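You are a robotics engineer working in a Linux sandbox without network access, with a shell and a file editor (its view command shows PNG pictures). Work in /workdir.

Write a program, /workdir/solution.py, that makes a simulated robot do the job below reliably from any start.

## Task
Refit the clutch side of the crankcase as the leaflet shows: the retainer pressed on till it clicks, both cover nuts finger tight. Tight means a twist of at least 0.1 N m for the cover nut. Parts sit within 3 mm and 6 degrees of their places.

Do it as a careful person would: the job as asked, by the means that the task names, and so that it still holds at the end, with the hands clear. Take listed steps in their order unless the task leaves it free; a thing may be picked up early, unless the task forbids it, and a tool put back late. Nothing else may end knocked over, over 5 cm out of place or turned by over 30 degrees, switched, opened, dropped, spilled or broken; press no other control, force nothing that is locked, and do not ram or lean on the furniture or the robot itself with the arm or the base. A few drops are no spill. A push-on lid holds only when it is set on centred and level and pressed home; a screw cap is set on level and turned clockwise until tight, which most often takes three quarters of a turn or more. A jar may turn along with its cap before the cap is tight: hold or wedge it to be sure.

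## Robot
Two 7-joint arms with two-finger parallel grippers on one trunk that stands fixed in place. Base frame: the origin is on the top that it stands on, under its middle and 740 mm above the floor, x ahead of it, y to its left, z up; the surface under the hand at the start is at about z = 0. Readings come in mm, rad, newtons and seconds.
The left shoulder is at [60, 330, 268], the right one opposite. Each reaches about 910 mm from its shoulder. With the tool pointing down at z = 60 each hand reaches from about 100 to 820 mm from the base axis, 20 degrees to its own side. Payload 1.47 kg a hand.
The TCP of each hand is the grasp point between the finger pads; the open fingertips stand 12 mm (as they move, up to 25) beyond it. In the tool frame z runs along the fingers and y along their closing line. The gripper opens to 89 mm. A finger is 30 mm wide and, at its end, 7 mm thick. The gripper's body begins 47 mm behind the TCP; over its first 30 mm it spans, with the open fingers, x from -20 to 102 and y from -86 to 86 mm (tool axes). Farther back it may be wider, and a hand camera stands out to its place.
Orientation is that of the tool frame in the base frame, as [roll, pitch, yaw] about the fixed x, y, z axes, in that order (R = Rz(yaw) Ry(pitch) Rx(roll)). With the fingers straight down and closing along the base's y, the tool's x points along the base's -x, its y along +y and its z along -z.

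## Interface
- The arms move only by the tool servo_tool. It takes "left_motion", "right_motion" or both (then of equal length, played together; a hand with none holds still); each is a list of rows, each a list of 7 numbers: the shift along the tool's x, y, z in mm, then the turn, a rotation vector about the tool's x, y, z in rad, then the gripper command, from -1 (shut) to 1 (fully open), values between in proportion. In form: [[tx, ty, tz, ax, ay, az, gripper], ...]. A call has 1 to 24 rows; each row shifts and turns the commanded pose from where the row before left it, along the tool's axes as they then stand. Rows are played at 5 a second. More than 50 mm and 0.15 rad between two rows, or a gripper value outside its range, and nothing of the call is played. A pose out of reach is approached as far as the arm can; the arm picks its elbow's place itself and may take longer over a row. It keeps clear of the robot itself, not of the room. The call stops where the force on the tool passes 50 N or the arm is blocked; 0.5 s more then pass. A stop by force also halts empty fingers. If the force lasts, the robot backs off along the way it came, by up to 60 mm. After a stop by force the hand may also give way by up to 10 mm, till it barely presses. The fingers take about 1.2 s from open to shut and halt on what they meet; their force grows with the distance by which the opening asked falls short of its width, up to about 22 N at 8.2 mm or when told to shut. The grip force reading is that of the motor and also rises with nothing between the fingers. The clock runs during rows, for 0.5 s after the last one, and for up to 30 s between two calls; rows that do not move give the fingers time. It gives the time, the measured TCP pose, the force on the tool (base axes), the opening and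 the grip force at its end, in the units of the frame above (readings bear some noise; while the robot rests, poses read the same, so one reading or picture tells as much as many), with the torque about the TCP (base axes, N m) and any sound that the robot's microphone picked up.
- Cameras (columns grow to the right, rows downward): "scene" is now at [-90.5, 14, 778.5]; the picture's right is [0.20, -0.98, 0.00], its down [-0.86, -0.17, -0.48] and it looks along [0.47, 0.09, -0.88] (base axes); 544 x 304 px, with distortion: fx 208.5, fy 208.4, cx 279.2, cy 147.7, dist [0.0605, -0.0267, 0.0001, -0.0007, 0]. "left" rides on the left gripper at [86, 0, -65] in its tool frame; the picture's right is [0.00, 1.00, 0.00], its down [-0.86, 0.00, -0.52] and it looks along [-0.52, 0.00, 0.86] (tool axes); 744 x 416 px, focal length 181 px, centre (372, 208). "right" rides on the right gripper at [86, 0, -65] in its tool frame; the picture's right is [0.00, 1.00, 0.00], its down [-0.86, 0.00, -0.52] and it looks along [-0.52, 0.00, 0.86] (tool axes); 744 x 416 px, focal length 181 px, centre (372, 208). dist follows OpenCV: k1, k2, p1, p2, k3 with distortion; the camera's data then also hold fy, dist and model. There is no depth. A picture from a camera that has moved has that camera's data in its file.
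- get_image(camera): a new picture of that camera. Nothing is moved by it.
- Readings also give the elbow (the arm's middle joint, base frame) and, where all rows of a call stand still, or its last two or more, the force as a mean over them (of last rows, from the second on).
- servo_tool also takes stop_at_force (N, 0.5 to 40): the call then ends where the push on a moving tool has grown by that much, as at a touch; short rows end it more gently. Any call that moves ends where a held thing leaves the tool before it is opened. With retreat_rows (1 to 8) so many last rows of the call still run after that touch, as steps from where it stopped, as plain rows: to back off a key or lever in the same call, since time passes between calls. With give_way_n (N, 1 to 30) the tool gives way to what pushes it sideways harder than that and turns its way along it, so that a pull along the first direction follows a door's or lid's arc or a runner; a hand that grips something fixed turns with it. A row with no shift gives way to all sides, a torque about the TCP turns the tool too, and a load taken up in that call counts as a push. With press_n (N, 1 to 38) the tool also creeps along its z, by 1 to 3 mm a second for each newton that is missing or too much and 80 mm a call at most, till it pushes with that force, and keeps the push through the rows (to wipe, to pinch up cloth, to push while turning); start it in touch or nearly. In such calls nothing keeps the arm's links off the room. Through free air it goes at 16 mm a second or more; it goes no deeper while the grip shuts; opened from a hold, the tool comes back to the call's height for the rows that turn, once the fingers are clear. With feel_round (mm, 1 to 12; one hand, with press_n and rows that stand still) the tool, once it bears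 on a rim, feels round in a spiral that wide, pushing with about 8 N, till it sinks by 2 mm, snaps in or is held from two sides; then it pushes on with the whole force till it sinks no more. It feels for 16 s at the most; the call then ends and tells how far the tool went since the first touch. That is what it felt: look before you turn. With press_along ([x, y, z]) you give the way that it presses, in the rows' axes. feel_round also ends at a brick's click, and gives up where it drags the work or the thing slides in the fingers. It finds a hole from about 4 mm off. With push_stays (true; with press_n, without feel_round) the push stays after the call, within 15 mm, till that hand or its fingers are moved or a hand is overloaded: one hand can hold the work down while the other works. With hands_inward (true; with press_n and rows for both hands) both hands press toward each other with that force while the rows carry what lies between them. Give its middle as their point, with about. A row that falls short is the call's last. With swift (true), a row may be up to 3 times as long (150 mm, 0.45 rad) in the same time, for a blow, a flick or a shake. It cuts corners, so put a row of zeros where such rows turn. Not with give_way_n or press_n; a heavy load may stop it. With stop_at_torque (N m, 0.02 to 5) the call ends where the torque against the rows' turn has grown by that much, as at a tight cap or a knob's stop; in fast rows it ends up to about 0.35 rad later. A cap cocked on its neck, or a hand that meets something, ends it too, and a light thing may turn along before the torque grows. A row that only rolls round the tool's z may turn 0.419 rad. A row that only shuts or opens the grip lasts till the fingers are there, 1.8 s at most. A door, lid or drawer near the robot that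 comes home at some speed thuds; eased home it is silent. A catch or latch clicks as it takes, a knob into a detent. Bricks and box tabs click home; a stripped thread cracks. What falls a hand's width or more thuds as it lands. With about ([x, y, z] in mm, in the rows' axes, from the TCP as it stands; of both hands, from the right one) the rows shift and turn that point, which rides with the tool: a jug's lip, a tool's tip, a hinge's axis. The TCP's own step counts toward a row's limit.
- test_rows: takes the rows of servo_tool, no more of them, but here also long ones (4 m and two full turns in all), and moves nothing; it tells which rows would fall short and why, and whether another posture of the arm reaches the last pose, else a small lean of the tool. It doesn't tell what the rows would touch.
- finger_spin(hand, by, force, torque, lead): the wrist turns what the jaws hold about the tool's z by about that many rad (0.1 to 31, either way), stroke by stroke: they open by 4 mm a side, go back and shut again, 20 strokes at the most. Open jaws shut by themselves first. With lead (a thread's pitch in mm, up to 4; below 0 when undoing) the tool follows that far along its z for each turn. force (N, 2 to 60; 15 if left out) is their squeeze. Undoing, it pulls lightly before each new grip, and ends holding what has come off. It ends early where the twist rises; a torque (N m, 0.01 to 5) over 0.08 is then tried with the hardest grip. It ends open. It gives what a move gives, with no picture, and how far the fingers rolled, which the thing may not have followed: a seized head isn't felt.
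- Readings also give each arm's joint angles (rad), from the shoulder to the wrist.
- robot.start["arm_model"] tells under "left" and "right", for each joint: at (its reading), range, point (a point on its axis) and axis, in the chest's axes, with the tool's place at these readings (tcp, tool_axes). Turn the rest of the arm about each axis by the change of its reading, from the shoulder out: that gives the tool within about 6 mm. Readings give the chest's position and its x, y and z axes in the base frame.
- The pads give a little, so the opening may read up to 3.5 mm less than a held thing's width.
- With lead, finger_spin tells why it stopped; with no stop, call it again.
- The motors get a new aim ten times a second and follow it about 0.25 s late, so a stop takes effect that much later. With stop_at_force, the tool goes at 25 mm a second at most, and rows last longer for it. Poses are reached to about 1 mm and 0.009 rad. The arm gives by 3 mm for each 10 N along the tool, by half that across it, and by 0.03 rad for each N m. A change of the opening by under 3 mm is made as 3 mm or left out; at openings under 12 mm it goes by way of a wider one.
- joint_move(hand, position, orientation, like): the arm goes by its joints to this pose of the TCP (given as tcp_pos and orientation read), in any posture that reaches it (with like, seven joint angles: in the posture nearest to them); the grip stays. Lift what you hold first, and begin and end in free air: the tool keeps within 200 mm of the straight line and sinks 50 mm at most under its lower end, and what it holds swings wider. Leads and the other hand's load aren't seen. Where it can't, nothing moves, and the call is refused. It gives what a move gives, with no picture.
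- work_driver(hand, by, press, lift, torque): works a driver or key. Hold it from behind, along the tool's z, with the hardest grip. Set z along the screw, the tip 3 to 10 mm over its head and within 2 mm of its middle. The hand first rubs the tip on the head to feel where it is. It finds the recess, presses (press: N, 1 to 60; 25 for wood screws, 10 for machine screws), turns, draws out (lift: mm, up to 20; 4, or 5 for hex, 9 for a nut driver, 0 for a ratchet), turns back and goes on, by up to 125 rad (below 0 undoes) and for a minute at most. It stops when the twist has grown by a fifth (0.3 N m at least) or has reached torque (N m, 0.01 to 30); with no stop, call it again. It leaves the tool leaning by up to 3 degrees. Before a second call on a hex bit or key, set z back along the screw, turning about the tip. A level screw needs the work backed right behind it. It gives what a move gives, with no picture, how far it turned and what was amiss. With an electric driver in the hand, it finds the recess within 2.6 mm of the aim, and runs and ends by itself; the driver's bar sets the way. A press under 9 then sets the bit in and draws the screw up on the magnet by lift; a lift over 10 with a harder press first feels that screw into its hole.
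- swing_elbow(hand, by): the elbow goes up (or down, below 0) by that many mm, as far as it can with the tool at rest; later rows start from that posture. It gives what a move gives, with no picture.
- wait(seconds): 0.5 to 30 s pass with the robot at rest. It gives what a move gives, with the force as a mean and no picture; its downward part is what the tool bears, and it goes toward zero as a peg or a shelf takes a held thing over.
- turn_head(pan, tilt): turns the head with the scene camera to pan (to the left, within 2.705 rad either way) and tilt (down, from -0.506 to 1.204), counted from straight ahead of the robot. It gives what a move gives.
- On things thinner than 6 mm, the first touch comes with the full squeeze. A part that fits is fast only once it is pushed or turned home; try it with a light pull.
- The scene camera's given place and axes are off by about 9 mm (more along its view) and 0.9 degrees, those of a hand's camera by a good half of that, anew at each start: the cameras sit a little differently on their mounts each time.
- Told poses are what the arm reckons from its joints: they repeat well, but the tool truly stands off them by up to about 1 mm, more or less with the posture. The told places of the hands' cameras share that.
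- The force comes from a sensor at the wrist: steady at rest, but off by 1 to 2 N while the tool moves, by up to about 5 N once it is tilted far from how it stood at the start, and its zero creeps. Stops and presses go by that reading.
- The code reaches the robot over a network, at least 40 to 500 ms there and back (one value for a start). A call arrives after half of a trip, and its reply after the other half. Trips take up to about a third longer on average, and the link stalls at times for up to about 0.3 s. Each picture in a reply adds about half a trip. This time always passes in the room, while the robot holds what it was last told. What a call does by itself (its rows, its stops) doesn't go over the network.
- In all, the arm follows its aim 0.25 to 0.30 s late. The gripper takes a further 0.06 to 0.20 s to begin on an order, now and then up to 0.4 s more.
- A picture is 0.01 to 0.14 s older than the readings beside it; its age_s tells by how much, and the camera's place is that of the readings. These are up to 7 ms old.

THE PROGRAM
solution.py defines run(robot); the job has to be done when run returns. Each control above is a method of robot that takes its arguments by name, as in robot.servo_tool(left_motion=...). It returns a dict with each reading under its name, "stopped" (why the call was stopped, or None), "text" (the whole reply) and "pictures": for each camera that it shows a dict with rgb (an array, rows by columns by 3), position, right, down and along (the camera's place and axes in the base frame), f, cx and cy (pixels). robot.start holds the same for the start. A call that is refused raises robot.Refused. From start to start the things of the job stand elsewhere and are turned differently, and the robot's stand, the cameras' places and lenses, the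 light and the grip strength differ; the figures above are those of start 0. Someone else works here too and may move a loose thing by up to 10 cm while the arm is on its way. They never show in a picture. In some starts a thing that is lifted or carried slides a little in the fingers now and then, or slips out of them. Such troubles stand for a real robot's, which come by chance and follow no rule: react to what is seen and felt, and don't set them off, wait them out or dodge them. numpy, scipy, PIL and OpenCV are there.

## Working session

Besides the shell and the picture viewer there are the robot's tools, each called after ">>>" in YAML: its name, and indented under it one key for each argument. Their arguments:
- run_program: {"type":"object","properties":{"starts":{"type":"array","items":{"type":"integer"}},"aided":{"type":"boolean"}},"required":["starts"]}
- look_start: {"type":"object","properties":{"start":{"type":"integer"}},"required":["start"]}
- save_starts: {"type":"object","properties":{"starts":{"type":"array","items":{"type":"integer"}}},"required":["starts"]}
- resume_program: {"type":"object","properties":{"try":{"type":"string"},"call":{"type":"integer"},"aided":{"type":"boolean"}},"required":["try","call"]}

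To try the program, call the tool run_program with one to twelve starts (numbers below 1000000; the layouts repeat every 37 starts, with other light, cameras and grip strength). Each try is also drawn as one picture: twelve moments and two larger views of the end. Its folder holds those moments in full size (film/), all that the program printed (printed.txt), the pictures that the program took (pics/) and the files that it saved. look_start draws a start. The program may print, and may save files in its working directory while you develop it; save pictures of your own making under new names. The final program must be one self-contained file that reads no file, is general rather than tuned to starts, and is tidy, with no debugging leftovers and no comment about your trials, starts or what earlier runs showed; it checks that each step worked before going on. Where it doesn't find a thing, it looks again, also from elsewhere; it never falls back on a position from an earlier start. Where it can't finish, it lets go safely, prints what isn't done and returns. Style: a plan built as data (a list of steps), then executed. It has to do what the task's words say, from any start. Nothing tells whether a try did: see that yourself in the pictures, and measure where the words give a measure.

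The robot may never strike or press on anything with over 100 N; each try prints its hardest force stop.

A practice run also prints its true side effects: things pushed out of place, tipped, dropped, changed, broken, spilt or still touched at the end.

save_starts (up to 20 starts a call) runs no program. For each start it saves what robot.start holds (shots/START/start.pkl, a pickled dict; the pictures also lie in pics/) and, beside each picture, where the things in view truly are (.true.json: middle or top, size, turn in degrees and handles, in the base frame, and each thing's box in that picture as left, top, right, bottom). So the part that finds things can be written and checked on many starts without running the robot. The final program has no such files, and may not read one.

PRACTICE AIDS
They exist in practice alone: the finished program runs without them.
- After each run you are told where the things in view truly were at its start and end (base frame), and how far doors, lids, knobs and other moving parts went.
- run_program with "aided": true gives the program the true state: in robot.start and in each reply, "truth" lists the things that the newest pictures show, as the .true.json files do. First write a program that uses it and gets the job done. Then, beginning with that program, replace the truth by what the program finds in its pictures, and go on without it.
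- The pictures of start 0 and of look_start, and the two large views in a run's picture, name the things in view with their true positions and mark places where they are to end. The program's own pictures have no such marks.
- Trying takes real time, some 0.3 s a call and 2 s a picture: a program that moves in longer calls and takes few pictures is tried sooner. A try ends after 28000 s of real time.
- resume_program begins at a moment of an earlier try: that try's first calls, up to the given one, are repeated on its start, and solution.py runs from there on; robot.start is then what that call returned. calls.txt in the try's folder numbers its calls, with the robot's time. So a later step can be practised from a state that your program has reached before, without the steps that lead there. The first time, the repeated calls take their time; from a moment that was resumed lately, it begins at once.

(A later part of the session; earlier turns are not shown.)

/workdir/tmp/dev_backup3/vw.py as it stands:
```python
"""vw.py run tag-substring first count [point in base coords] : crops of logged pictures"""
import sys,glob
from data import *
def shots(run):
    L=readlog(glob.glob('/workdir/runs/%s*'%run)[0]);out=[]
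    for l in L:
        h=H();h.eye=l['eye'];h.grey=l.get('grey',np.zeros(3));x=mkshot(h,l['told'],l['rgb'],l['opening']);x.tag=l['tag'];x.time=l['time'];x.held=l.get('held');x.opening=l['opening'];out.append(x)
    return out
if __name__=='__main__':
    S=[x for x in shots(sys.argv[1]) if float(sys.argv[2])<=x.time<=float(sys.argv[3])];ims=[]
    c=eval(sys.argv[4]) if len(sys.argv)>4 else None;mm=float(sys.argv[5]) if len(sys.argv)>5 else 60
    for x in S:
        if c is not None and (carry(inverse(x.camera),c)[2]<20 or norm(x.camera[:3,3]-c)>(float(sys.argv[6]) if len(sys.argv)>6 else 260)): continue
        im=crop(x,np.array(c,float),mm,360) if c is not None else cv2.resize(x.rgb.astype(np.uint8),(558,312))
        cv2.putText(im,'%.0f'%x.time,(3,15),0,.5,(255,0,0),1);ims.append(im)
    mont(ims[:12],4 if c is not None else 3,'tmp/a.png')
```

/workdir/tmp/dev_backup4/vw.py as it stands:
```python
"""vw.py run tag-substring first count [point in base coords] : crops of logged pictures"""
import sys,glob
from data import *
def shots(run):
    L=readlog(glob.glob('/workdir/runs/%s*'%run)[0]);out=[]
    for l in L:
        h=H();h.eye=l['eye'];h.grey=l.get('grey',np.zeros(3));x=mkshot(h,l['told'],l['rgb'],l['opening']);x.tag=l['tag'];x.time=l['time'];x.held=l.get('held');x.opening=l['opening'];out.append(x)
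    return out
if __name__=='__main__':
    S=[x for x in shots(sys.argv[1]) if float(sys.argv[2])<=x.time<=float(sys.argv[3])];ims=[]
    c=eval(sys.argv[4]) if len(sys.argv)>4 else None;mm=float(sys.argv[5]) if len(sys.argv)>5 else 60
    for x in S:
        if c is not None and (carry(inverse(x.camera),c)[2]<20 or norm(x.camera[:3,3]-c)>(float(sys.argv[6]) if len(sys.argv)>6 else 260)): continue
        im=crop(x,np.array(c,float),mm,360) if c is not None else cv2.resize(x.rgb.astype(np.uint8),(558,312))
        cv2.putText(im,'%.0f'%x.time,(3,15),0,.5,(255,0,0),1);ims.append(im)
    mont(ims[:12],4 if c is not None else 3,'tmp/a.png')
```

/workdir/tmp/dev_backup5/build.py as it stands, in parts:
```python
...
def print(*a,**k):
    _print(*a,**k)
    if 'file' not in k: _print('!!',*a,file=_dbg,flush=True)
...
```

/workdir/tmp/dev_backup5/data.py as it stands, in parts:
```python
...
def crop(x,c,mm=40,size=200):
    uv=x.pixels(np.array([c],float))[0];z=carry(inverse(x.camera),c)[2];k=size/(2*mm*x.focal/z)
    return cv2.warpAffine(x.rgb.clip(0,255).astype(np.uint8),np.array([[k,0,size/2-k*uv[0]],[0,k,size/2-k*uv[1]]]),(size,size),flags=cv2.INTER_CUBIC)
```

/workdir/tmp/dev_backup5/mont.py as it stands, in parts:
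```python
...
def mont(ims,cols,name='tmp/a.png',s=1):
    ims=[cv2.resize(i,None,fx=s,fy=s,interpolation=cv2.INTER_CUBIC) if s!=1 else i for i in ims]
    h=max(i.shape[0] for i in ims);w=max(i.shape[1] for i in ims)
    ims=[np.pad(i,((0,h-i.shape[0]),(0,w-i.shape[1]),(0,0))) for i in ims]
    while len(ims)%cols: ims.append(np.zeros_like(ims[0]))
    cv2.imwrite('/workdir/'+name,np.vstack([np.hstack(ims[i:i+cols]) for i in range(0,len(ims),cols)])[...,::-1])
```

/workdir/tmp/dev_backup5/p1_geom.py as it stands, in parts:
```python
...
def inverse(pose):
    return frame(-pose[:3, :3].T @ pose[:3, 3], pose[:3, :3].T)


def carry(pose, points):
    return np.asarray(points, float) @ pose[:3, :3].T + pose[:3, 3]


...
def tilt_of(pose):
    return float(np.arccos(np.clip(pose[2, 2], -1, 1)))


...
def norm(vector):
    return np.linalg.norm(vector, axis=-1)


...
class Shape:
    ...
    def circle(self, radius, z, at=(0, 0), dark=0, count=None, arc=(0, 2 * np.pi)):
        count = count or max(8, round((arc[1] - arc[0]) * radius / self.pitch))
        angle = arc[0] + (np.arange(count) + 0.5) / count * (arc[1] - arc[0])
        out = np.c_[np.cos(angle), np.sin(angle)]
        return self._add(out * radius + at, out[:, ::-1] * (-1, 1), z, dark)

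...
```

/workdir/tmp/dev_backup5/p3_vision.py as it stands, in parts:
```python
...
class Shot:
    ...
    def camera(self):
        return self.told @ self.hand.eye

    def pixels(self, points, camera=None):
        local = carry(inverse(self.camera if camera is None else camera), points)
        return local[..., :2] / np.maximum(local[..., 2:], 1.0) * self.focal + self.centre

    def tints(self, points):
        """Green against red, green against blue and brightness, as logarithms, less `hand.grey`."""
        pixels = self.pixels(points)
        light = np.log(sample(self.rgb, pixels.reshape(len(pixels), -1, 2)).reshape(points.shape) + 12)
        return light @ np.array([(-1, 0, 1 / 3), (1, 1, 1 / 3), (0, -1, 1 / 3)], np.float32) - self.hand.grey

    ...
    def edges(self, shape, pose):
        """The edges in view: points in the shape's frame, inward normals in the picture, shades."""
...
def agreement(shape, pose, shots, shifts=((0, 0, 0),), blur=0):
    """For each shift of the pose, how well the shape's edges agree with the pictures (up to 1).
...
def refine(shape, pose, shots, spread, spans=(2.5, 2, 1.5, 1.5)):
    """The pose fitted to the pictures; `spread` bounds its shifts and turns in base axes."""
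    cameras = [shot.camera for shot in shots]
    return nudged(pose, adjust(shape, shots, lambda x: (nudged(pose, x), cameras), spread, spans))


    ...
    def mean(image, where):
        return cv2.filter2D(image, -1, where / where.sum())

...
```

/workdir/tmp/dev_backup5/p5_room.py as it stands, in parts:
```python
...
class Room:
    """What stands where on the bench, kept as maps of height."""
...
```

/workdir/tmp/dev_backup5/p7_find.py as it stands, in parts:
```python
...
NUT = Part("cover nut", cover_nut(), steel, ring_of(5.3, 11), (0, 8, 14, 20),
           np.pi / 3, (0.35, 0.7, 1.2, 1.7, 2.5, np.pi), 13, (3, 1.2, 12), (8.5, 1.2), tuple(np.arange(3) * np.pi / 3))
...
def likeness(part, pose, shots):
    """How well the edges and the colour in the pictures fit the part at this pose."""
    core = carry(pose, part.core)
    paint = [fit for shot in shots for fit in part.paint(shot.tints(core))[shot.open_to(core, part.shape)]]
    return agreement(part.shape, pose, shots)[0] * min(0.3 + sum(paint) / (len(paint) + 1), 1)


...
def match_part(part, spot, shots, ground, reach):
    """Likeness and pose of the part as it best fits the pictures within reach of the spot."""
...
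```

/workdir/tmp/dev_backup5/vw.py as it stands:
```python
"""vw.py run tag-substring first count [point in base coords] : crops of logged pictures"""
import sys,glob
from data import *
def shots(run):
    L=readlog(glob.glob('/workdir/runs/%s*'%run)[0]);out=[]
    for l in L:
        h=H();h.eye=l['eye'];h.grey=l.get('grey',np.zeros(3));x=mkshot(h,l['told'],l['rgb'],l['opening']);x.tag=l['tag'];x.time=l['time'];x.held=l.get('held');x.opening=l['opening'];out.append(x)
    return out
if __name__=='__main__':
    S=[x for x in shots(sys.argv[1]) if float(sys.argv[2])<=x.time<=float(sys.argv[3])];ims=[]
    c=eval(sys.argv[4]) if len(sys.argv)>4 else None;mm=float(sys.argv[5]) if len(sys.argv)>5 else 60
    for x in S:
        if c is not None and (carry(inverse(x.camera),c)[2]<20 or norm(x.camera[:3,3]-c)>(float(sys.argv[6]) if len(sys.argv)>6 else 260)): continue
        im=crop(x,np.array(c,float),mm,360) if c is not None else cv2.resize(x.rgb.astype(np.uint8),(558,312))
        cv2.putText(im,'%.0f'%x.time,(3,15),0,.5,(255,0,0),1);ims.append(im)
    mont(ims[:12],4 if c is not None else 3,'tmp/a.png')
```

View /workdir/tmp/a.png

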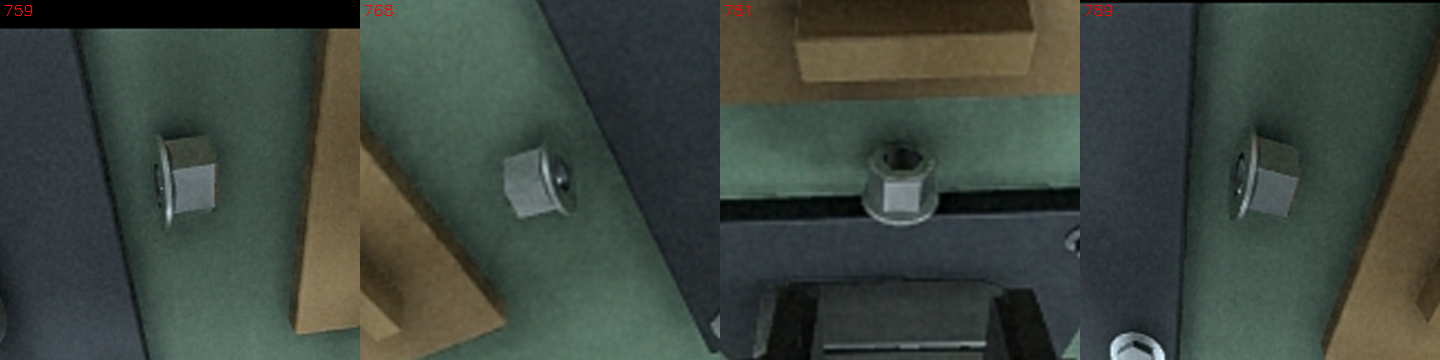

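```bash
cd /workdir/dev; cat p2_shapes.py; sed -n 1,175p p3_vision.py
```

```text
from p1_geom import *
#---
# Shades of an edge: the outline's inside is DARK or LIGHT against its outside. Twice that
# marks an edge that shows only against the background, not against its own side face.
DARK, LIGHT = 1, -1
STUDS = (70.0, 110.0)
BASE_PLATE = mirrored([(180, 70), (-90, 70)])
DECK = mirrored([(145, 36), (36.5, 55.7), (-43, 55.7), (-65.8, 30.8)])
PAD = mirrored([(137.9, 23.6), (48.4, 30.5)])
LEDGE = mirrored([(-49.9, 28.9), (-64.2, 28.9)])
SLOT = rectangle(57.2, 94.9, 12.1, 15.3)
BOLTS = [(x, y) for x in (-78, 168) for y in (-58, 58)]
COVER_OUTLINE = np.array([(135, -20.1), (135, 20.1), (25.2, 44.2), (-63.1, 50.2),
                          (-63.1, -23.9), (-37.1, -48), (15, -48)])
SIDE_PLATE = mirrored([(44.9, 20), (-43, 28)])
PAGE, PAGE_LEAN = rectangle(-210, 210, 0, 297), np.radians(60)


def crankcase():
    """Origin on the bench under the crankshaft, x toward the studs."""
    shape = Shape(3.5)
    shape.block(BASE_PLATE, 1, 7).outline(BASE_PLATE, 7, 2 * DARK, 2).outline(BASE_PLATE, 1, DARK, 2)
    shape.block(DECK, 7, 50.7).outline(DECK, 50.7, 2 * LIGHT, 10)
    shape.block(PAD, 51, 69.3).outline(PAD, 69.3, gap=6)
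    shape.block(LEDGE, 51, 70.8).outline(LEDGE, 70.8, gap=2)
    shape.outline(SLOT, 70.1, DARK, 0.5)
    for at in BOLTS:
        shape.circle(8.1, 9.2, at, LIGHT, 14)
    for at in ((-45, -42), (-45, 44), (42, -44), (42, 45)):
        shape.circle(3.3, 54.8, at, DARK, 12)
    for start in np.arange(3) * 2 * np.pi / 3:
        shape.circle(26.8, 63.2, dark=DARK, count=14, arc=(start + 0.25, start + 1.84))
        shape.circle(16.7, 63.6, dark=DARK, count=7, arc=(start + 0.4, start + 1.7))
    shape.rod(26.7, 51, 63.2, flanks=False).rod(5.9, 66, 79).rod(3.8, 79, 84.2, flanks=False)
    for x in STUDS:
        shape.rod(3.6, 72, 84, (x, 0)).rod(3.9, 87, 102.5, (x, 0))
    return shape


def crankcase_bulk():
    """All of the crankcase that a finger could meet."""
    shape = Shape(1).block(BASE_PLATE, 0, 8).block((DECK - (40, 0)) * (1.01, 1.04) + (40, 0), 8, 52)
    shape.block(PAD, 52, 70).block(LEDGE, 52, 72).block(rectangle(79, 104, -61, -40), 15, 43)
    for at in BOLTS:
        shape.rod(8, 8, 14, at, False)
    for x in STUDS:
        shape.rod(4, 70, 103, (x, 0), False)
    return shape.rod(27, 52, 63, flanks=False).rod(12, 52, 66, flanks=False).rod(6, 66, 85, flanks=False)


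def leaflet_bulk():
    """Origin under the middle of the page's lower edge, y toward the back."""
    shape = Shape(1)
    for front in np.arange(0, 150, 6.0):
        shape.block(rectangle(-211, 211, front - 2, 195), 0, min(8 + (front + 6) * np.tan(PAGE_LEAN), 266))
    return shape


def needle_bearing():
    shape = Shape(1.4).rod(7.6, 0, 13.9)
    return shape.circle(7.85, 13.8, dark=LIGHT).circle(6.1, 13.8, dark=DARK).circle(7.8, 0).circle(5.95, 0)


def clutch_drum():
    shape = Shape(2.0).rod(29.9, 0, 13.8).circle(28.9, 13.8).circle(29.9, 0, dark=DARK)
    shape.rod(10.3, 13.8, 25, flanks=False).circle(8.2, 25, dark=DARK, count=30)
    for angle in np.arange(6) * np.pi / 3:
        spline = carry(frame(turn=UP * angle), [(10.9, -0.8, 0), (12.7, -0.8, 0), (12.7, 0.8, 0), (10.9, 0.8, 0)])
        shape.circle(10.4, 25, dark=LIGHT, count=4, arc=(angle + 0.25, angle + 0.8))
        for a, b in zip(spline[:-1, :2], spline[1:, :2]):
            shape.line(a, b, 25, LIGHT)
    return shape


def rim_sprocket():
    shape = Shape(1.6).rod(18, 0, 8.8, solid=False).circle(18, 8.3, dark=2 * DARK).circle(18, 1, dark=DARK)
    for angle in np.arange(6) * np.pi / 3:
        turn = frame(turn=UP * angle)[:2, :2].T
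        bore = np.array([(13.3, -2.9), (13.3, 2.9), (11.7, 2.6), (8.1, 8.8), (9.2, 10.1)]) @ turn
        shape.block(np.array([(13.3, -2.9), (17.6, -3.8), (17.6, 3.8), (13.3, 2.9)]) @ turn, 0, 8.5)
        shape.block(np.array([(11.7, 2.6), (17.6, 3.8), (15.6, 9), (12.1, 13.3), (8.1, 8.8)]) @ turn, 0, 8.5)
        for a, b in zip(bore, bore[1:]):
            shape.line(b, a, 8.5, 2 * DARK).line(b, a, 0.2, DARK)
    return shape


def retainer():
    shape = Shape(1.6).rod(12.5, 0, 1.2, flanks=False).circle(12.5, 1.2).circle(4.2, 0, count=20)
    return shape.rod(7.4, 1.2, 9.6).circle(7.1, 9.6).circle(7.5, 1.2)


def side_plate():
    shape = Shape(2.5).block(SIDE_PLATE, 0, 2).outline(SIDE_PLATE, 2, gap=5)
    return shape.circle(4.2, 2, (-20, 0), count=14).circle(4.2, 2, (20, 0), count=14)


def sprocket_cover():
    """Origin under the middle of the boss."""
    shape = Shape(3.5).block(COVER_OUTLINE, 0, 22.5).outline(COVER_OUTLINE, 22.5, gap=5).outline(COVER_OUTLINE, 0, gap=5)
    shape.rod(25.1, 22.5, 33.4, flanks=False).circle(25.1, 33.4).circle(17.8, 34.6, dark=DARK)
    for x in STUDS:
        shape.circle(4.25, 22.5, (x, 0), DARK, 14)
    return shape


def cover_nut():
    head = polygon(7.1, 6, phase=np.pi / 6)
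    shape = Shape(1.2).rod(8.3, 0, 1.2, flanks=False).circle(8.3, 1.2, dark=LIGHT)
    for corner in head:
        shape.post(corner, 3, 10)
    shape.block(head, 1.2, 11.8).outline(head, 11.8, LIGHT, 0.6)
    return shape.circle(3.85, 11.8, dark=DARK).circle(3.85, 0).circle(8.3, 0, count=20)
from p2_shapes import *
#---
# ---------------------------------------------------------------- pictures

MOUNT = frame((86.1, 0, -64.8), Rotation.from_euler("xyz", (-0.5436, 0, np.pi / 2)).as_matrix())


def tip_reach(opening):
    """How far the fingertips stand beyond the TCP at this opening."""
    return float(np.sqrt(55.0 ** 2 - (opening / 2 - 8.5) ** 2) - 29.6)


def gripper_shape(opening):
    """Fingers, links and body in the tool's frame, as far as the camera sees them."""
    shape, tip, half = Shape(1), tip_reach(opening), opening / 2
    for side in (1, -1):
        for wide, outer, back, front in ((15, 7, 17, 0), (15, 12, 38, 17), (16, 20, 50, 38), (16, 36, 80, 50)):
            y = sorted((side * (half - 0.5), side * (half + outer)))
            shape.block([(wide, y[0]), (wide, y[1]), (-wide, y[1]), (-wide, y[0])], tip - back, tip - front + 0.5)
    return shape.block(mirrored([(20, 60), (-20, 60)]), -150, -44)


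class Shot:
    """A hand camera's picture. `hand.eye` corrects the camera's told place on its mount."""

    def __init__(self, hand, picture, opening):
        self.hand, self.focal = hand, picture["f"]
        self.centre = np.array([picture["cx"], picture["cy"]]) - 0.5
        axes = np.array([picture["right"], picture["down"], picture["along"]]).T
        self.told = frame(picture["position"], Rotation.from_matrix(axes).as_matrix())
        self.tool = self.told @ inverse(MOUNT)
        self.rgb = np.asarray(picture["rgb"], np.float32)
        self.size = np.array(self.rgb.shape[1::-1])
        self.gripper = gripper_shape(opening)
        self.screens = []                    # shapes, with their poses, that may be in the way

    @property
    def camera(self):
        return self.told @ self.hand.eye

    def pixels(self, points, camera=None):
        local = carry(inverse(self.camera if camera is None else camera), points)
        return local[..., :2] / np.maximum(local[..., 2:], 1.0) * self.focal + self.centre

    def tints(self, points):
        """Green against red, green against blue and brightness, as logarithms, less `hand.grey`."""
        pixels = self.pixels(points)
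        light = np.log(sample(self.rgb, pixels.reshape(len(pixels), -1, 2)).reshape(points.shape) + 12)
        return light @ np.array([(-1, 0, 1 / 3), (1, 1, 1 / 3), (0, -1, 1 / 3)], np.float32) - self.hand.grey

    def open_to(self, points, of=None):
        """Which points (of some shape) are in the picture with nothing else in front of them."""
        pixels, eye = self.pixels(points), self.camera[:3, 3]
        free = ((pixels > 3) & (pixels < self.size - 4)).all(-1)
        for shape, pose in [(self.gripper, self.tool)] + self.screens:
            if shape is not of:
                into = inverse(pose)
                free[free] = ~shape.hides(carry(into, points[free]), carry(into, eye))
        return free

    def edges(self, shape, pose):
        """The edges in view: points in the shape's frame, inward normals in the picture, shades."""
        rows = shape.seen_from(carry(inverse(pose), self.camera[:3, 3]))
        rows = rows[self.open_to(carry(pose, rows[:, :3]), shape)]
        along = self.pixels(carry(pose, rows[:, :3] + 0.1 * rows[:, 3:6])) - self.pixels(carry(pose, rows[:, :3]))
        along /= norm(along)[:, None] + 1e-9
        from_above = (self.camera[:3, 3] - carry(pose, rows[:, :3])) @ pose[:3, 2] > 0
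        return rows[:, :3], along[:, ::-1] * (1, -1), np.sign(rows[:, 6]) * from_above

    @lru_cache(maxsize=9)
    def field(self, blur):
        """Per pixel: the direction of the edge there (as a double angle) and the way to the light."""
        smooth = cv2.GaussianBlur(np.sqrt(self.rgb + 8) * 20, (0, 0), 0.6 + 0.2 * blur)
        gx, gy = cv2.Sobel(smooth, -1, 1, 0) / 8, cv2.Sobel(smooth, -1, 0, 1) / 8
        xx, yy, xy = (gx * gx).mean(2), (gy * gy).mean(2), (gx * gy).mean(2)
        power = xx + yy + 16
        field = np.dstack([(xx - yy) / power, 2 * xy / power, gx.mean(2) / power ** 0.5, gy.mean(2) / power ** 0.5])
        return cv2.GaussianBlur(field, (0, 0), blur) if blur else field

    def nearest_edges(self, pixels, normals, shades, span):
        """Offset along each normal to the best edge within `span` pixels, and its strength."""
        steps = np.arange(-span - 1.5, span + 1.6, 0.5)
        line = pixels[:, None] + steps[:, None] * normals[:, None]
        aside = (normals[:, ::-1] * (-0.7, 0.7))[:, None]
        profile = sum(sample(self.rgb, line + k * aside, cv2.INTER_CUBIC) for k in (-1, 0, 1)) / 3
        slope, steps = profile[:, 2:] - profile[:, :-2], steps[1:-1]
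        size = np.sqrt((slope ** 2).mean(2))
        wrong = shades[:, None] * slope.mean(2) > 0.5 * size
        peaks = (size[:, 1:-1] >= size[:, 2:]) & (size[:, 1:-1] > size[:, :-2]) & ~wrong[:, 1:-1]
        merit = peaks * size[:, 1:-1] * np.exp(-(steps[1:-1] / span) ** 2)
        best, row = merit.argmax(1) + 1, np.arange(len(pixels))
        before, peak, after = (size[row, best + k] for k in (-1, 0, 1))
        offset = steps[best] + 0.25 * (before - after) / np.minimum(before - 2 * peak + after, -1e-6)
        return np.clip(offset, -span - 1, span + 1), np.clip((peak - 3) / 14, 0, 1) * (merit.max(1) > 0)


def sample(image, pixels, how=cv2.INTER_LINEAR):
    return cv2.remap(image, np.asarray(pixels, np.float32), None, how)


def agreement(shape, pose, shots, shifts=((0, 0, 0),), blur=0):
    """For each shift of the pose, how well the shape's edges agree with the pictures (up to 1).
    Edges of all directions count alike, so that mere stripes agree with nothing."""
    total, count = np.zeros(len(shifts)), 0.1 * len(shape.edges)
    for shot in shots:
        points, normals, shades = shot.edges(shape, pose)
        if len(points):
            into = inverse(shot.camera)
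            x, y, z = (np.float32(carry(into @ pose, points).T[:, None])
                       + np.float32(into[:3, :3] @ np.transpose(shifts))[..., None])
            scale, (cx, cy) = np.float32(shot.focal) / np.maximum(z, 1), np.float32(shot.centre)
            field = cv2.remap(shot.field(blur), x * scale + cx, y * scale + cy, cv2.INTER_LINEAR)
            (nx, ny), lined = normals.T, np.where(shades != 0, 0.6, 1)[:, None]
            ways = np.c_[nx * nx - ny * ny, 2 * nx * ny]
            weights = np.exp(-1.6 * ways @ ways.mean(0))
            expected = np.c_[lined * ways, -0.4 * shades[:, None] * normals] * (weights / weights.mean())[:, None]
            total += field.reshape(len(shifts), -1) @ np.float32(expected.ravel())
            count += len(points)
    return total / count


def square_of_shifts(half, step):
    ticks = np.arange(-round(half / step), round(half / step) + 1) * step
    return np.array([(x, y, 0.0) for x in ticks for y in ticks])


def best_match(shape, poses, shots, shifts, blur, keep=1):
    """The poses that agree best with the pictures, each at its best shift."""
    found = []
    for pose in poses:
        scores = agreement(shape, pose, shots, shifts, blur)
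        found.append((scores.max(), shifted(pose, shifts[scores.argmax()])))
    return sorted(found, key=lambda match: -match[0])[:keep]


def adjust(shape, shots, place, spread, spans):
    """Least squares on the edges. place(x) gives the shape's pose and the cameras' poses for
    the unknowns x, which are expected to be zero to within `spread`."""
    spread = np.asarray(spread, float)
    free, x = np.flatnonzero(spread), np.zeros(len(spread))
    for span in spans:
        pose, cameras = place(x)
        targets = []
        for k, shot in enumerate(shots):
            points, normals, shades = shot.edges(shape, pose)
            if len(points):
                pixels = shot.pixels(carry(pose, points), cameras[k])
                offset, weight = shot.nearest_edges(pixels, normals, shades, span)
                targets.append((k, points, normals, (pixels * normals).sum(1) + offset, weight))
        if not targets:
            break

        def misses(x):
            pose, cameras = place(x)
            return np.concatenate([(shots[k].pixels(carry(pose, points), cameras[k]) * normals).sum(1) - aim
                                   for k, points, normals, aim, _ in targets])

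        strength, miss = np.concatenate([target[4] for target in targets]), misses(x)
        slopes = np.array([misses(x + 0.01 * spread * (np.arange(len(x)) == k)) - miss for k in free]).T / 0.01
        step = np.zeros(len(free))
        for _ in range(3):
            weight = strength / (1 + ((miss + slopes @ step) / (0.3 * span)) ** 2)
            step = -np.linalg.solve(slopes.T @ (slopes * weight[:, None]) + np.eye(len(free)),
                                    slopes.T @ (weight * miss) + x[free] / spread[free])
        x[free] += step * spread[free]
    return x


def refine(shape, pose, shots, spread, spans=(2.5, 2, 1.5, 1.5)):
    """The pose fitted to the pictures; `spread` bounds its shifts and turns in base axes."""
    cameras = [shot.camera for shot in shots]
    return nudged(pose, adjust(shape, shots, lambda x: (nudged(pose, x), cameras), spread, spans))


# ---------------------------------------------------------------- the crankcase
```

```bash
cd /workdir/dev; cat p1_geom.py | sed -n 60,172p; cat data.py | head -70; cat t_reg.py | head -60
```

```text
def norm(vector):
    return np.linalg.norm(vector, axis=-1)


def polygon(radius, sides, at=(0, 0), phase=0.0):
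    angle = phase + np.arange(sides) * 2 * np.pi / sides
    return np.c_[np.cos(angle), np.sin(angle)] * radius + at


def rectangle(x0, x1, y0, y1):
    return np.array([(x1, y0), (x1, y1), (x0, y1), (x0, y0)], float)


def mirrored(half):
    """A counter-clockwise outline from its corners at y > 0, given by falling x."""
    return np.array(list(half) + [(x, -y) for x, y in reversed(half)], float)


# ---------------------------------------------------------------- shapes

class Shape:
    """The edges that a camera sees of a thing, and the convex solids that hide them."""

    def __init__(self, pitch):
        self.pitch = pitch
        self.edges = np.zeros((0, 7))        # point, tangent, shade
        self.flanks = np.zeros((0, 4))       # point on a round solid's axis, radius
        self.solids = []                     # outline, foot, top
        self._faces = None

    def _add(self, points, tangents, z, dark):
        rows = np.zeros((len(points), 7))
        rows[:, :2], rows[:, 2], rows[:, 3:5], rows[:, 6] = points, z, tangents, dark
        self.edges = np.vstack([self.edges, rows])
        return self

    def line(self, a, b, z, dark=0, gap=0.0):
        a, b = np.asarray(a, float), np.asarray(b, float)
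        length = norm(b - a)
        if length <= 2 * gap:
            return self
        count = max(1, round((length - 2 * gap) / self.pitch))
        along = gap + (np.arange(count) + 0.5) / count * (length - 2 * gap)
        return self._add(a + np.outer(along, b - a) / length, (b - a) / length, z, dark)

    def outline(self, corners, z, dark=0, gap=0.0):
        for a, b in zip(corners, np.roll(corners, -1, axis=0)):
            self.line(a, b, z, dark, gap)
        return self

    def circle(self, radius, z, at=(0, 0), dark=0, count=None, arc=(0, 2 * np.pi)):
        count = count or max(8, round((arc[1] - arc[0]) * radius / self.pitch))
        angle = arc[0] + (np.arange(count) + 0.5) / count * (arc[1] - arc[0])
        out = np.c_[np.cos(angle), np.sin(angle)]
        return self._add(out * radius + at, out[:, ::-1] * (-1, 1), z, dark)

    def post(self, at, foot, top):
        count = round((top - foot) / self.pitch)
        heights = foot + (np.arange(count) + 0.5) / count * (top - foot)
        self.edges = np.vstack([self.edges, [(*at, z, 0, 0, 1, 0) for z in heights]])
        return self

    def block(self, corners, foot, top):
        self.solids.append((np.asarray(corners, float), foot, top))
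        return self

    def rod(self, radius, foot, top, at=(0, 0), flanks=True, solid=True):
        count = round((top - foot) / self.pitch) if flanks else 0
        rows = [(*at, foot + (k + 0.5) / count * (top - foot), radius) for k in range(count)]
        self.flanks = np.vstack([self.flanks, np.reshape(rows, (-1, 4))])
        return self.block(polygon(radius, 16, at), foot, top) if solid else self

    def faces(self):
        """Per solid: the outward normals of its faces, and their distances from the origin."""
        if self._faces is None:
            most = max(len(corners) for corners, _, _ in self.solids) + 2
            self._faces = np.zeros((len(self.solids), most, 4))
            for faces, (corners, foot, top) in zip(self._faces, self.solids):
                side = np.roll(corners, -1, axis=0) - corners
                out = side[:, ::-1] * (1, -1) / norm(side)[:, None]
                faces[:] = (0, 0, 1, top)
                faces[:len(out) + 1] = np.r_[np.c_[out, 0 * out[:, 0], (out * corners).sum(1)], [(0, 0, -1, -foot)]]
        return self._faces[..., :3], self._faces[..., 3]

    def hides(self, points, eye, skin=0.3):
        """Which of the points a solid hides from the eye; all in the shape's frame."""
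        out, limit = self.faces()
        heights = out @ points.T
        rate = (out @ eye)[..., None] - heights
        when = (limit[..., None] - skin - heights) / np.where(np.abs(rate) < 1e-9, 1e-9, rate)
        return (np.where(rate <= -1e-9, when, 0).max(1) < np.where(rate > -1e-9, when, 1).min(1)).any(0)

    def seen_from(self, eye):
        """The edges that show from the eye, with the flanks of the round solids."""
        rows = [self.edges]
        toward = eye[:2] - self.flanks[:, :2]
        across = np.c_[-toward[:, 1], toward[:, 0]] / (norm(toward)[:, None] + 1e-9)
        steep = norm(toward) < 0.2 * np.abs(eye[2] - self.flanks[:, 2])
        for side in (1, -1):
            flank = np.zeros((len(toward), 7))
            flank[:, :3], flank[:, 5] = self.flanks[:, :3], 1
            flank[:, :2] += side * across * self.flanks[:, 3:]
            rows.append(flank[~steep])
        rows = np.vstack(rows)
        return rows[self.shows(rows, eye)]

    def shows(self, rows, eye):
        side_in_view = np.cross(eye - rows[:, :3], rows[:, 3:6])[:, 2] > 0
        return ~self.hides(rows[:, :3], eye) & ~(side_in_view & (np.abs(rows[:, 6]) == 2))

    def corners(self):
        return np.vstack([np.c_[corners, np.full(len(corners), z)]
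                          for corners, foot, top in self.solids for z in (foot, top)])
import sys;sys.path.insert(0,'/workdir/dev')
from lg import *
DIRS={}
for d in sorted(glob.glob('/workdir/runs/01[3-7]_*')):
    import os
    if os.path.exists(d+'/meta.pkl') and not d.endswith('014_start26') and not d.endswith('014_start10'): DIRS[int(d.split('start')[1])]=d
MOVED={24:'bearing',25:'cover',29:'drum',30:'cover',35:'retainer',4:'drum'}
def layout(s):
    d=DIRS[s];m=pickle.load(open(d+'/meta.pkl','rb'));h=H();m['shots']=[]
    L=readlog(d);h.eye=L[-1]['eye'];h.name=L[-1]['hand'];h.shoulder=np.array([60,330. if h.name=='left' else -330,268]);m['hand']=h
    for l in L:
        x=mkshot(h,l['told'],l['rgb'],l['opening']);x.tag=l['tag'];x.opening=l['opening'];m['shots'].append(x)
    m['survey']=[x for x in m['shots'] if x.tag in('cal','survey')]
    m['parts']=[]
    for t in m['truth']:
        n=t['name'].split()[-1]
        if n in('board','leaflet'): continue
        c=np.array(t['centre']);ss=sorted([x for x in m['shots'] if x.tag==t['name']],key=lambda x:norm(x.camera[:3,3]-c))
        if n=='nut':
            other=[np.array(u['centre']) for u in m['truth'] if u['name']==t['name'] and u is not t]
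            al=[x for x in m['shots'] if x.tag==t['name']]
            order=[u for u in m['truth'] if u['name']==t['name']]
            if len(al)==2*len(order): k=[u is t for u in order].index(True);ss=al[2*k:2*k+2]
            else: ss=[x for x in ss if norm(x.camera[:3,3]-c)<200][:2]
        m['parts'].append((n,t,ss))
    return m
def crop(x,c,mm=40,size=200):
    uv=x.pixels(np.array([c],float))[0];z=carry(inverse(x.camera),c)[2];k=size/(2*mm*x.focal/z)
    return cv2.warpAffine(x.rgb.clip(0,255).astype(np.uint8),np.array([[k,0,size/2-k*uv[0]],[0,k,size/2-k*uv[1]]]),(size,size),flags=cv2.INTER_CUBIC)
"""regression of the finders on the stored layouts"""
from off import *
VERB[0]=False
for n in map(int,sys.argv[1:]):
    b,f,m=bench(n);h=b.hand;t=time.time()
    r=Rob(n);h0=[Hand(r,x) for x in('left','right')];first=[Shot(x,r.start['pictures'][x.name],89) for x in h0]
    cs=max(find_crankcase(s)[0] for s in first)
    sh=m['survey'][:3];sv=[x.screens for x in sh]
    for x in sh: x.screens=[]
    cal=min(agreement(CASE,b.case,[x])[0] for x in sh)
    ls,lp=find_leaflet(b.case,sh+[Shot(h,r.start['pictures'][h.name],89)])
    for x,s in zip(sh,sv): x.screens=s
    true=dict(b.loose)
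    for st in true: b.lay(st,None)
    out=[]
    for part in PARTS:
        waiting=[s for s in PLAN if s.part is part];most=7 if part is NUT else 1 if part.oblong else 3
        got=b.sightings(b.view,part,b.room,most)[:len(waiting)]
        for st,p in zip(waiting,got): b.lay(st,p)
        for st in waiting:
            if st in true and min([norm((carry(p,part.middle)-carry(true[st],part.middle))[:2]) for p in got]+[999])>9: out.append('MISS '+part.name)
    cl=[]
    for k,(nm,tt,ss) in enumerate(m['parts']):
        if (n,k) in F and len(ss)>=2 and MOVED.get(n)!=nm:
            part=BY[nm];sc,p=match_part(part,carry(F[n,k],part.middle)+(2,-2,0),ss[:2],b.ground,max(9,part.reach/3))
            d=norm(carry(p,part.middle)-carry(F[n,k],part.middle));dt=np.degrees(np.arccos(min(1,abs(p[:3,2]@F[n,k][:3,2]) if part.ends==2 else p[:3,2]@F[n,k][:3,2])))
            cl.append('%s%.2f'%(nm[:2],sc)+('(d%.1f t%.0f/%.0f)'%(d,dt,np.degrees(tilt_of(p))) if d>1.2 or dt>5 else ''))
    print(n,'case %.2f cal %.2f leaf %.2f %.0f'%(cs,cal,ls,norm(lp[:3,3]-m['leaf'][:3,3])),out,' '.join(cl),'%.0fs'%(time.time()-t),flush=True)
```

```bash
cd /workdir/dev; cat lg.py | head -60; cat > t_ly.py <<'E'
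from vw import *
import sys
run,t0,t1,c=sys.argv[1],float(sys.argv[2]),float(sys.argv[3]),np.array(eval(sys.argv[4]),float)
part=globals()[sys.argv[5]] if len(sys.argv)>5 else NUT
S=[x for x in shots(run) if t0<=x.time<=t1 and norm(x.camera[:3,3]-c)<230]
g=Room()
sc,p=match_part(part,c,S[:2],g,9)
print(sc,p[:3,3],np.degrees(tilt_of(p)),[ (round(agreement(part.shape,p,[x])[0],2),round(likeness(part,p,[x]),2)) for x in S])
p2=refine(part.shape,p,S,(2,2,2,.2,.2,.2),(2,1.5,1.5,1))
print(p2[:3,3],np.degrees(tilt_of(p2)),[ (round(agreement(part.shape,p2,[x])[0],2),round(likeness(part,p2,[x]),2)) for x in S])
ims=[]
for x in S[:8]:
    size=480;mm=16;im=crop(x,c,mm,size);uv=x.pixels(c[None])[0];z=carry(inverse(x.camera),c)[2];k=size/(2*mm*x.focal/z)
    im=np.clip(im*1.5,0,255).astype(np.uint8)
    pts,_,_=x.edges(part.shape,p2)
    for q in x.pixels(carry(p2,pts)): cv2.circle(im,tuple(np.round((q-uv)*k+size/2).astype(int)),2,(255,0,0),-1)
    for q in x.pixels(carry(p2,part.core)): cv2.circle(im,tuple(np.round((q-uv)*k+size/2).astype(int)),2,(0,255,255),-1)
    print(x.time,np.round(x.tints(carry(p2,part.core)).mean(0),2),part.paint(x.tints(carry(p2,part.core))).mean())
    ims.append(im)
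mont(ims,4,'/workdir/tmp/a.png')
E
export OMP_NUM_THREADS=1; python t_ly.py 034_start70 756 800 "(320,257,8)"
```

```text
import pickle,sys,glob
sys.path.insert(0,'/workdir/dev')
from p3_vision import *
from mont import mont
np.set_printoptions(precision=2,suppress=True,linewidth=200)
class H:
    def __init__(s): s.eye=np.eye(4);s.grey=np.zeros(3)
def mkshot(h,told,rgb,opening):
    return Shot(h,dict(f=181.1,cx=372,cy=208,right=told[:3,0],down=told[:3,1],along=told[:3,2],position=told[:3,3],rgb=rgb),opening)
def readlog(d):
    import os
    if os.path.exists(d+'/log.pkl'): return pickle.load(open(d+'/log.pkl','rb'))
    f=open(d+'/log.stream','rb');L=[]
    while True:
        try: L.append(pickle.load(f))
        except Exception: return L
def load(n):
    d=glob.glob('/workdir/runs/%03d_*'%n)[0];L=readlog(d);hs=dict(left=H(),right=H());out=[]
    for l in L:
        s=mkshot(hs[l['hand']],l['told'],l['rgb'],l['opening']);s.tag=l['tag'];s.eye0=l['eye'];s.opening=l['opening'];hs[l['hand']].eye=l['eye'];out.append(s)
    return out
def ov(s,items,size=500,pad=8,box=None):
    uvs=[s.pixels(carry(P,s.edges(sh,P)[0])) for sh,P in items]
    uv=uvs[0] if box is None else np.array(box,float).reshape(2,2)
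    if len(uv)==0: uv=s.pixels(carry(items[0][1],items[0][0].corners()))
    lo=np.maximum(uv.min(0),0)-pad;hi=np.minimum(uv.max(0),(744,416))+pad;c=(lo+hi)/2;k=size/(hi-lo).max()
    im=cv2.warpAffine(s.rgb.clip(0,255).astype(np.uint8),np.array([[k,0,size/2-k*c[0]],[0,k,size/2-k*c[1]]]),(size,size),flags=cv2.INTER_CUBIC)
    for uv,col in zip(uvs,[(255,0,255),(0,255,255),(255,255,0),(255,0,0),(0,255,0)]*5):
        for p in (uv-c)*k+size/2:
            if abs(p).max()<5000: cv2.circle(im,(int(round(p[0])),int(round(p[1]))),1,col,-1)
    return im
def show(T): return '%s rv %s'%(T[:3,3],np.degrees(rotvec(T)))Traceback (most recent call last):
  File "/workdir/dev/t_ly.py", line 4, in <module>
    part=globals()[sys.argv[5]] if len(sys.argv)>5 else NUT
                                                        ^^^
NameError: name 'NUT' is not defined
```

View /workdir/tmp/a.png

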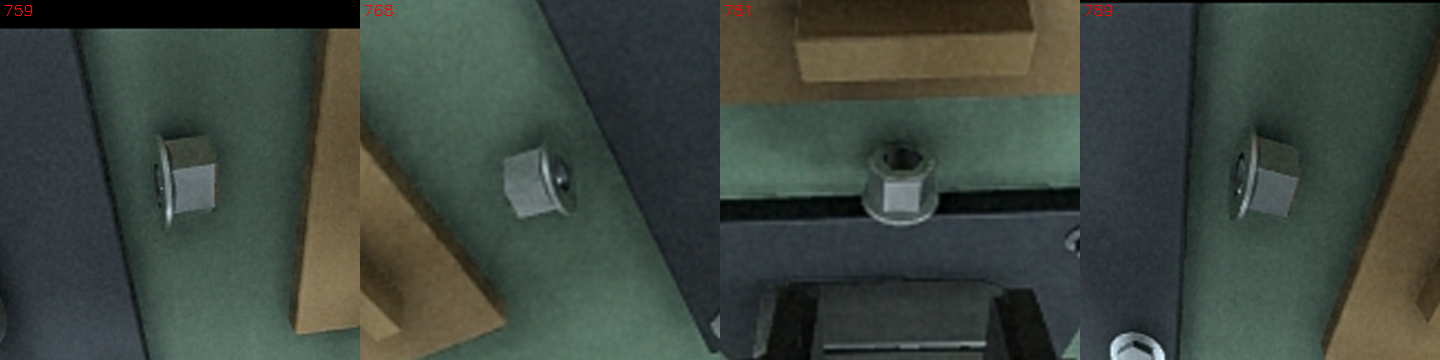

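```bash
cd /workdir/dev; sed -i 's/^import sys$/import sys\nfrom p10_job import */' t_ly.py; export OMP_NUM_THREADS=1; python t_ly.py 034_start70 756 800 "(320,257,8)"
```

```text
0.3641598103662602 [324.3  260.14   8.31] 95.02406480367704 [(np.float64(0.43), np.float64(0.36)), (np.float64(0.32), np.float64(0.32)), (np.float64(0.24), np.float64(0.14)), (np.float64(0.33), np.float64(0.28)), (np.float64(0.23), np.float64(0.13))]
[324.41 260.08   8.98] 95.08416907795544 [(np.float64(0.43), np.float64(0.38)), (np.float64(0.35), np.float64(0.35)), (np.float64(0.29), np.float64(0.17)), (np.float64(0.33), np.float64(0.29)), (np.float64(0.3), np.float64(0.18))]
759.3 [ 0.01  0.08 -0.13] 0.6241006793752794
768.2 [0.01 0.04 0.06] 0.9006821042518759
781.3 [ 0.06  0.1  -0.4 ] 0.3092535391369552
789.1 [ 0.02  0.07 -0.27] 0.6220097813139923
795.0 [ 0.07  0.11 -0.5 ] 0.35096172197483105
```

View /workdir/tmp/a.png

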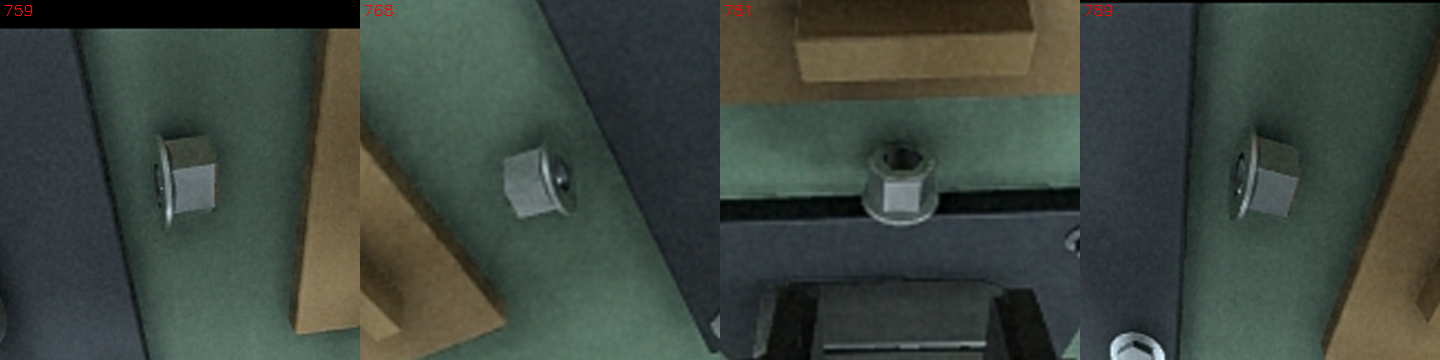

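```bash
cd /workdir; cat dev/mont.py; ls -la tmp/a.png; find /workdir -name a.png -newer dev/t_ly.py
```

```text
import pickle,sys,cv2,numpy as np
def mont(ims,cols,name='tmp/a.png',s=1):
    ims=[cv2.resize(i,None,fx=s,fy=s,interpolation=cv2.INTER_CUBIC) if s!=1 else i for i in ims]
    h=max(i.shape[0] for i in ims);w=max(i.shape[1] for i in ims)
    ims=[np.pad(i,((0,h-i.shape[0]),(0,w-i.shape[1]),(0,0))) for i in ims]
    while len(ims)%cols: ims.append(np.zeros_like(ims[0]))
    cv2.imwrite('/workdir/'+name,np.vstack([np.hstack(ims[i:i+cols]) for i in range(0,len(ims),cols)])[...,::-1])
-rw-r--r-- 1 agent agent 537522 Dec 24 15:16 tmp/a.png
```

```bash
cd /workdir/dev; sed -i "s#'/workdir/tmp/a.png'#'tmp/a.png'#" t_ly.py; export OMP_NUM_THREADS=1; python t_ly.py 034_start70 756 800 "(320,257,8)" >/dev/null; ls -la ../tmp/a.png
```

```text
-rw-r--r-- 1 agent agent 991765 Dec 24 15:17 ../tmp/a.png
```

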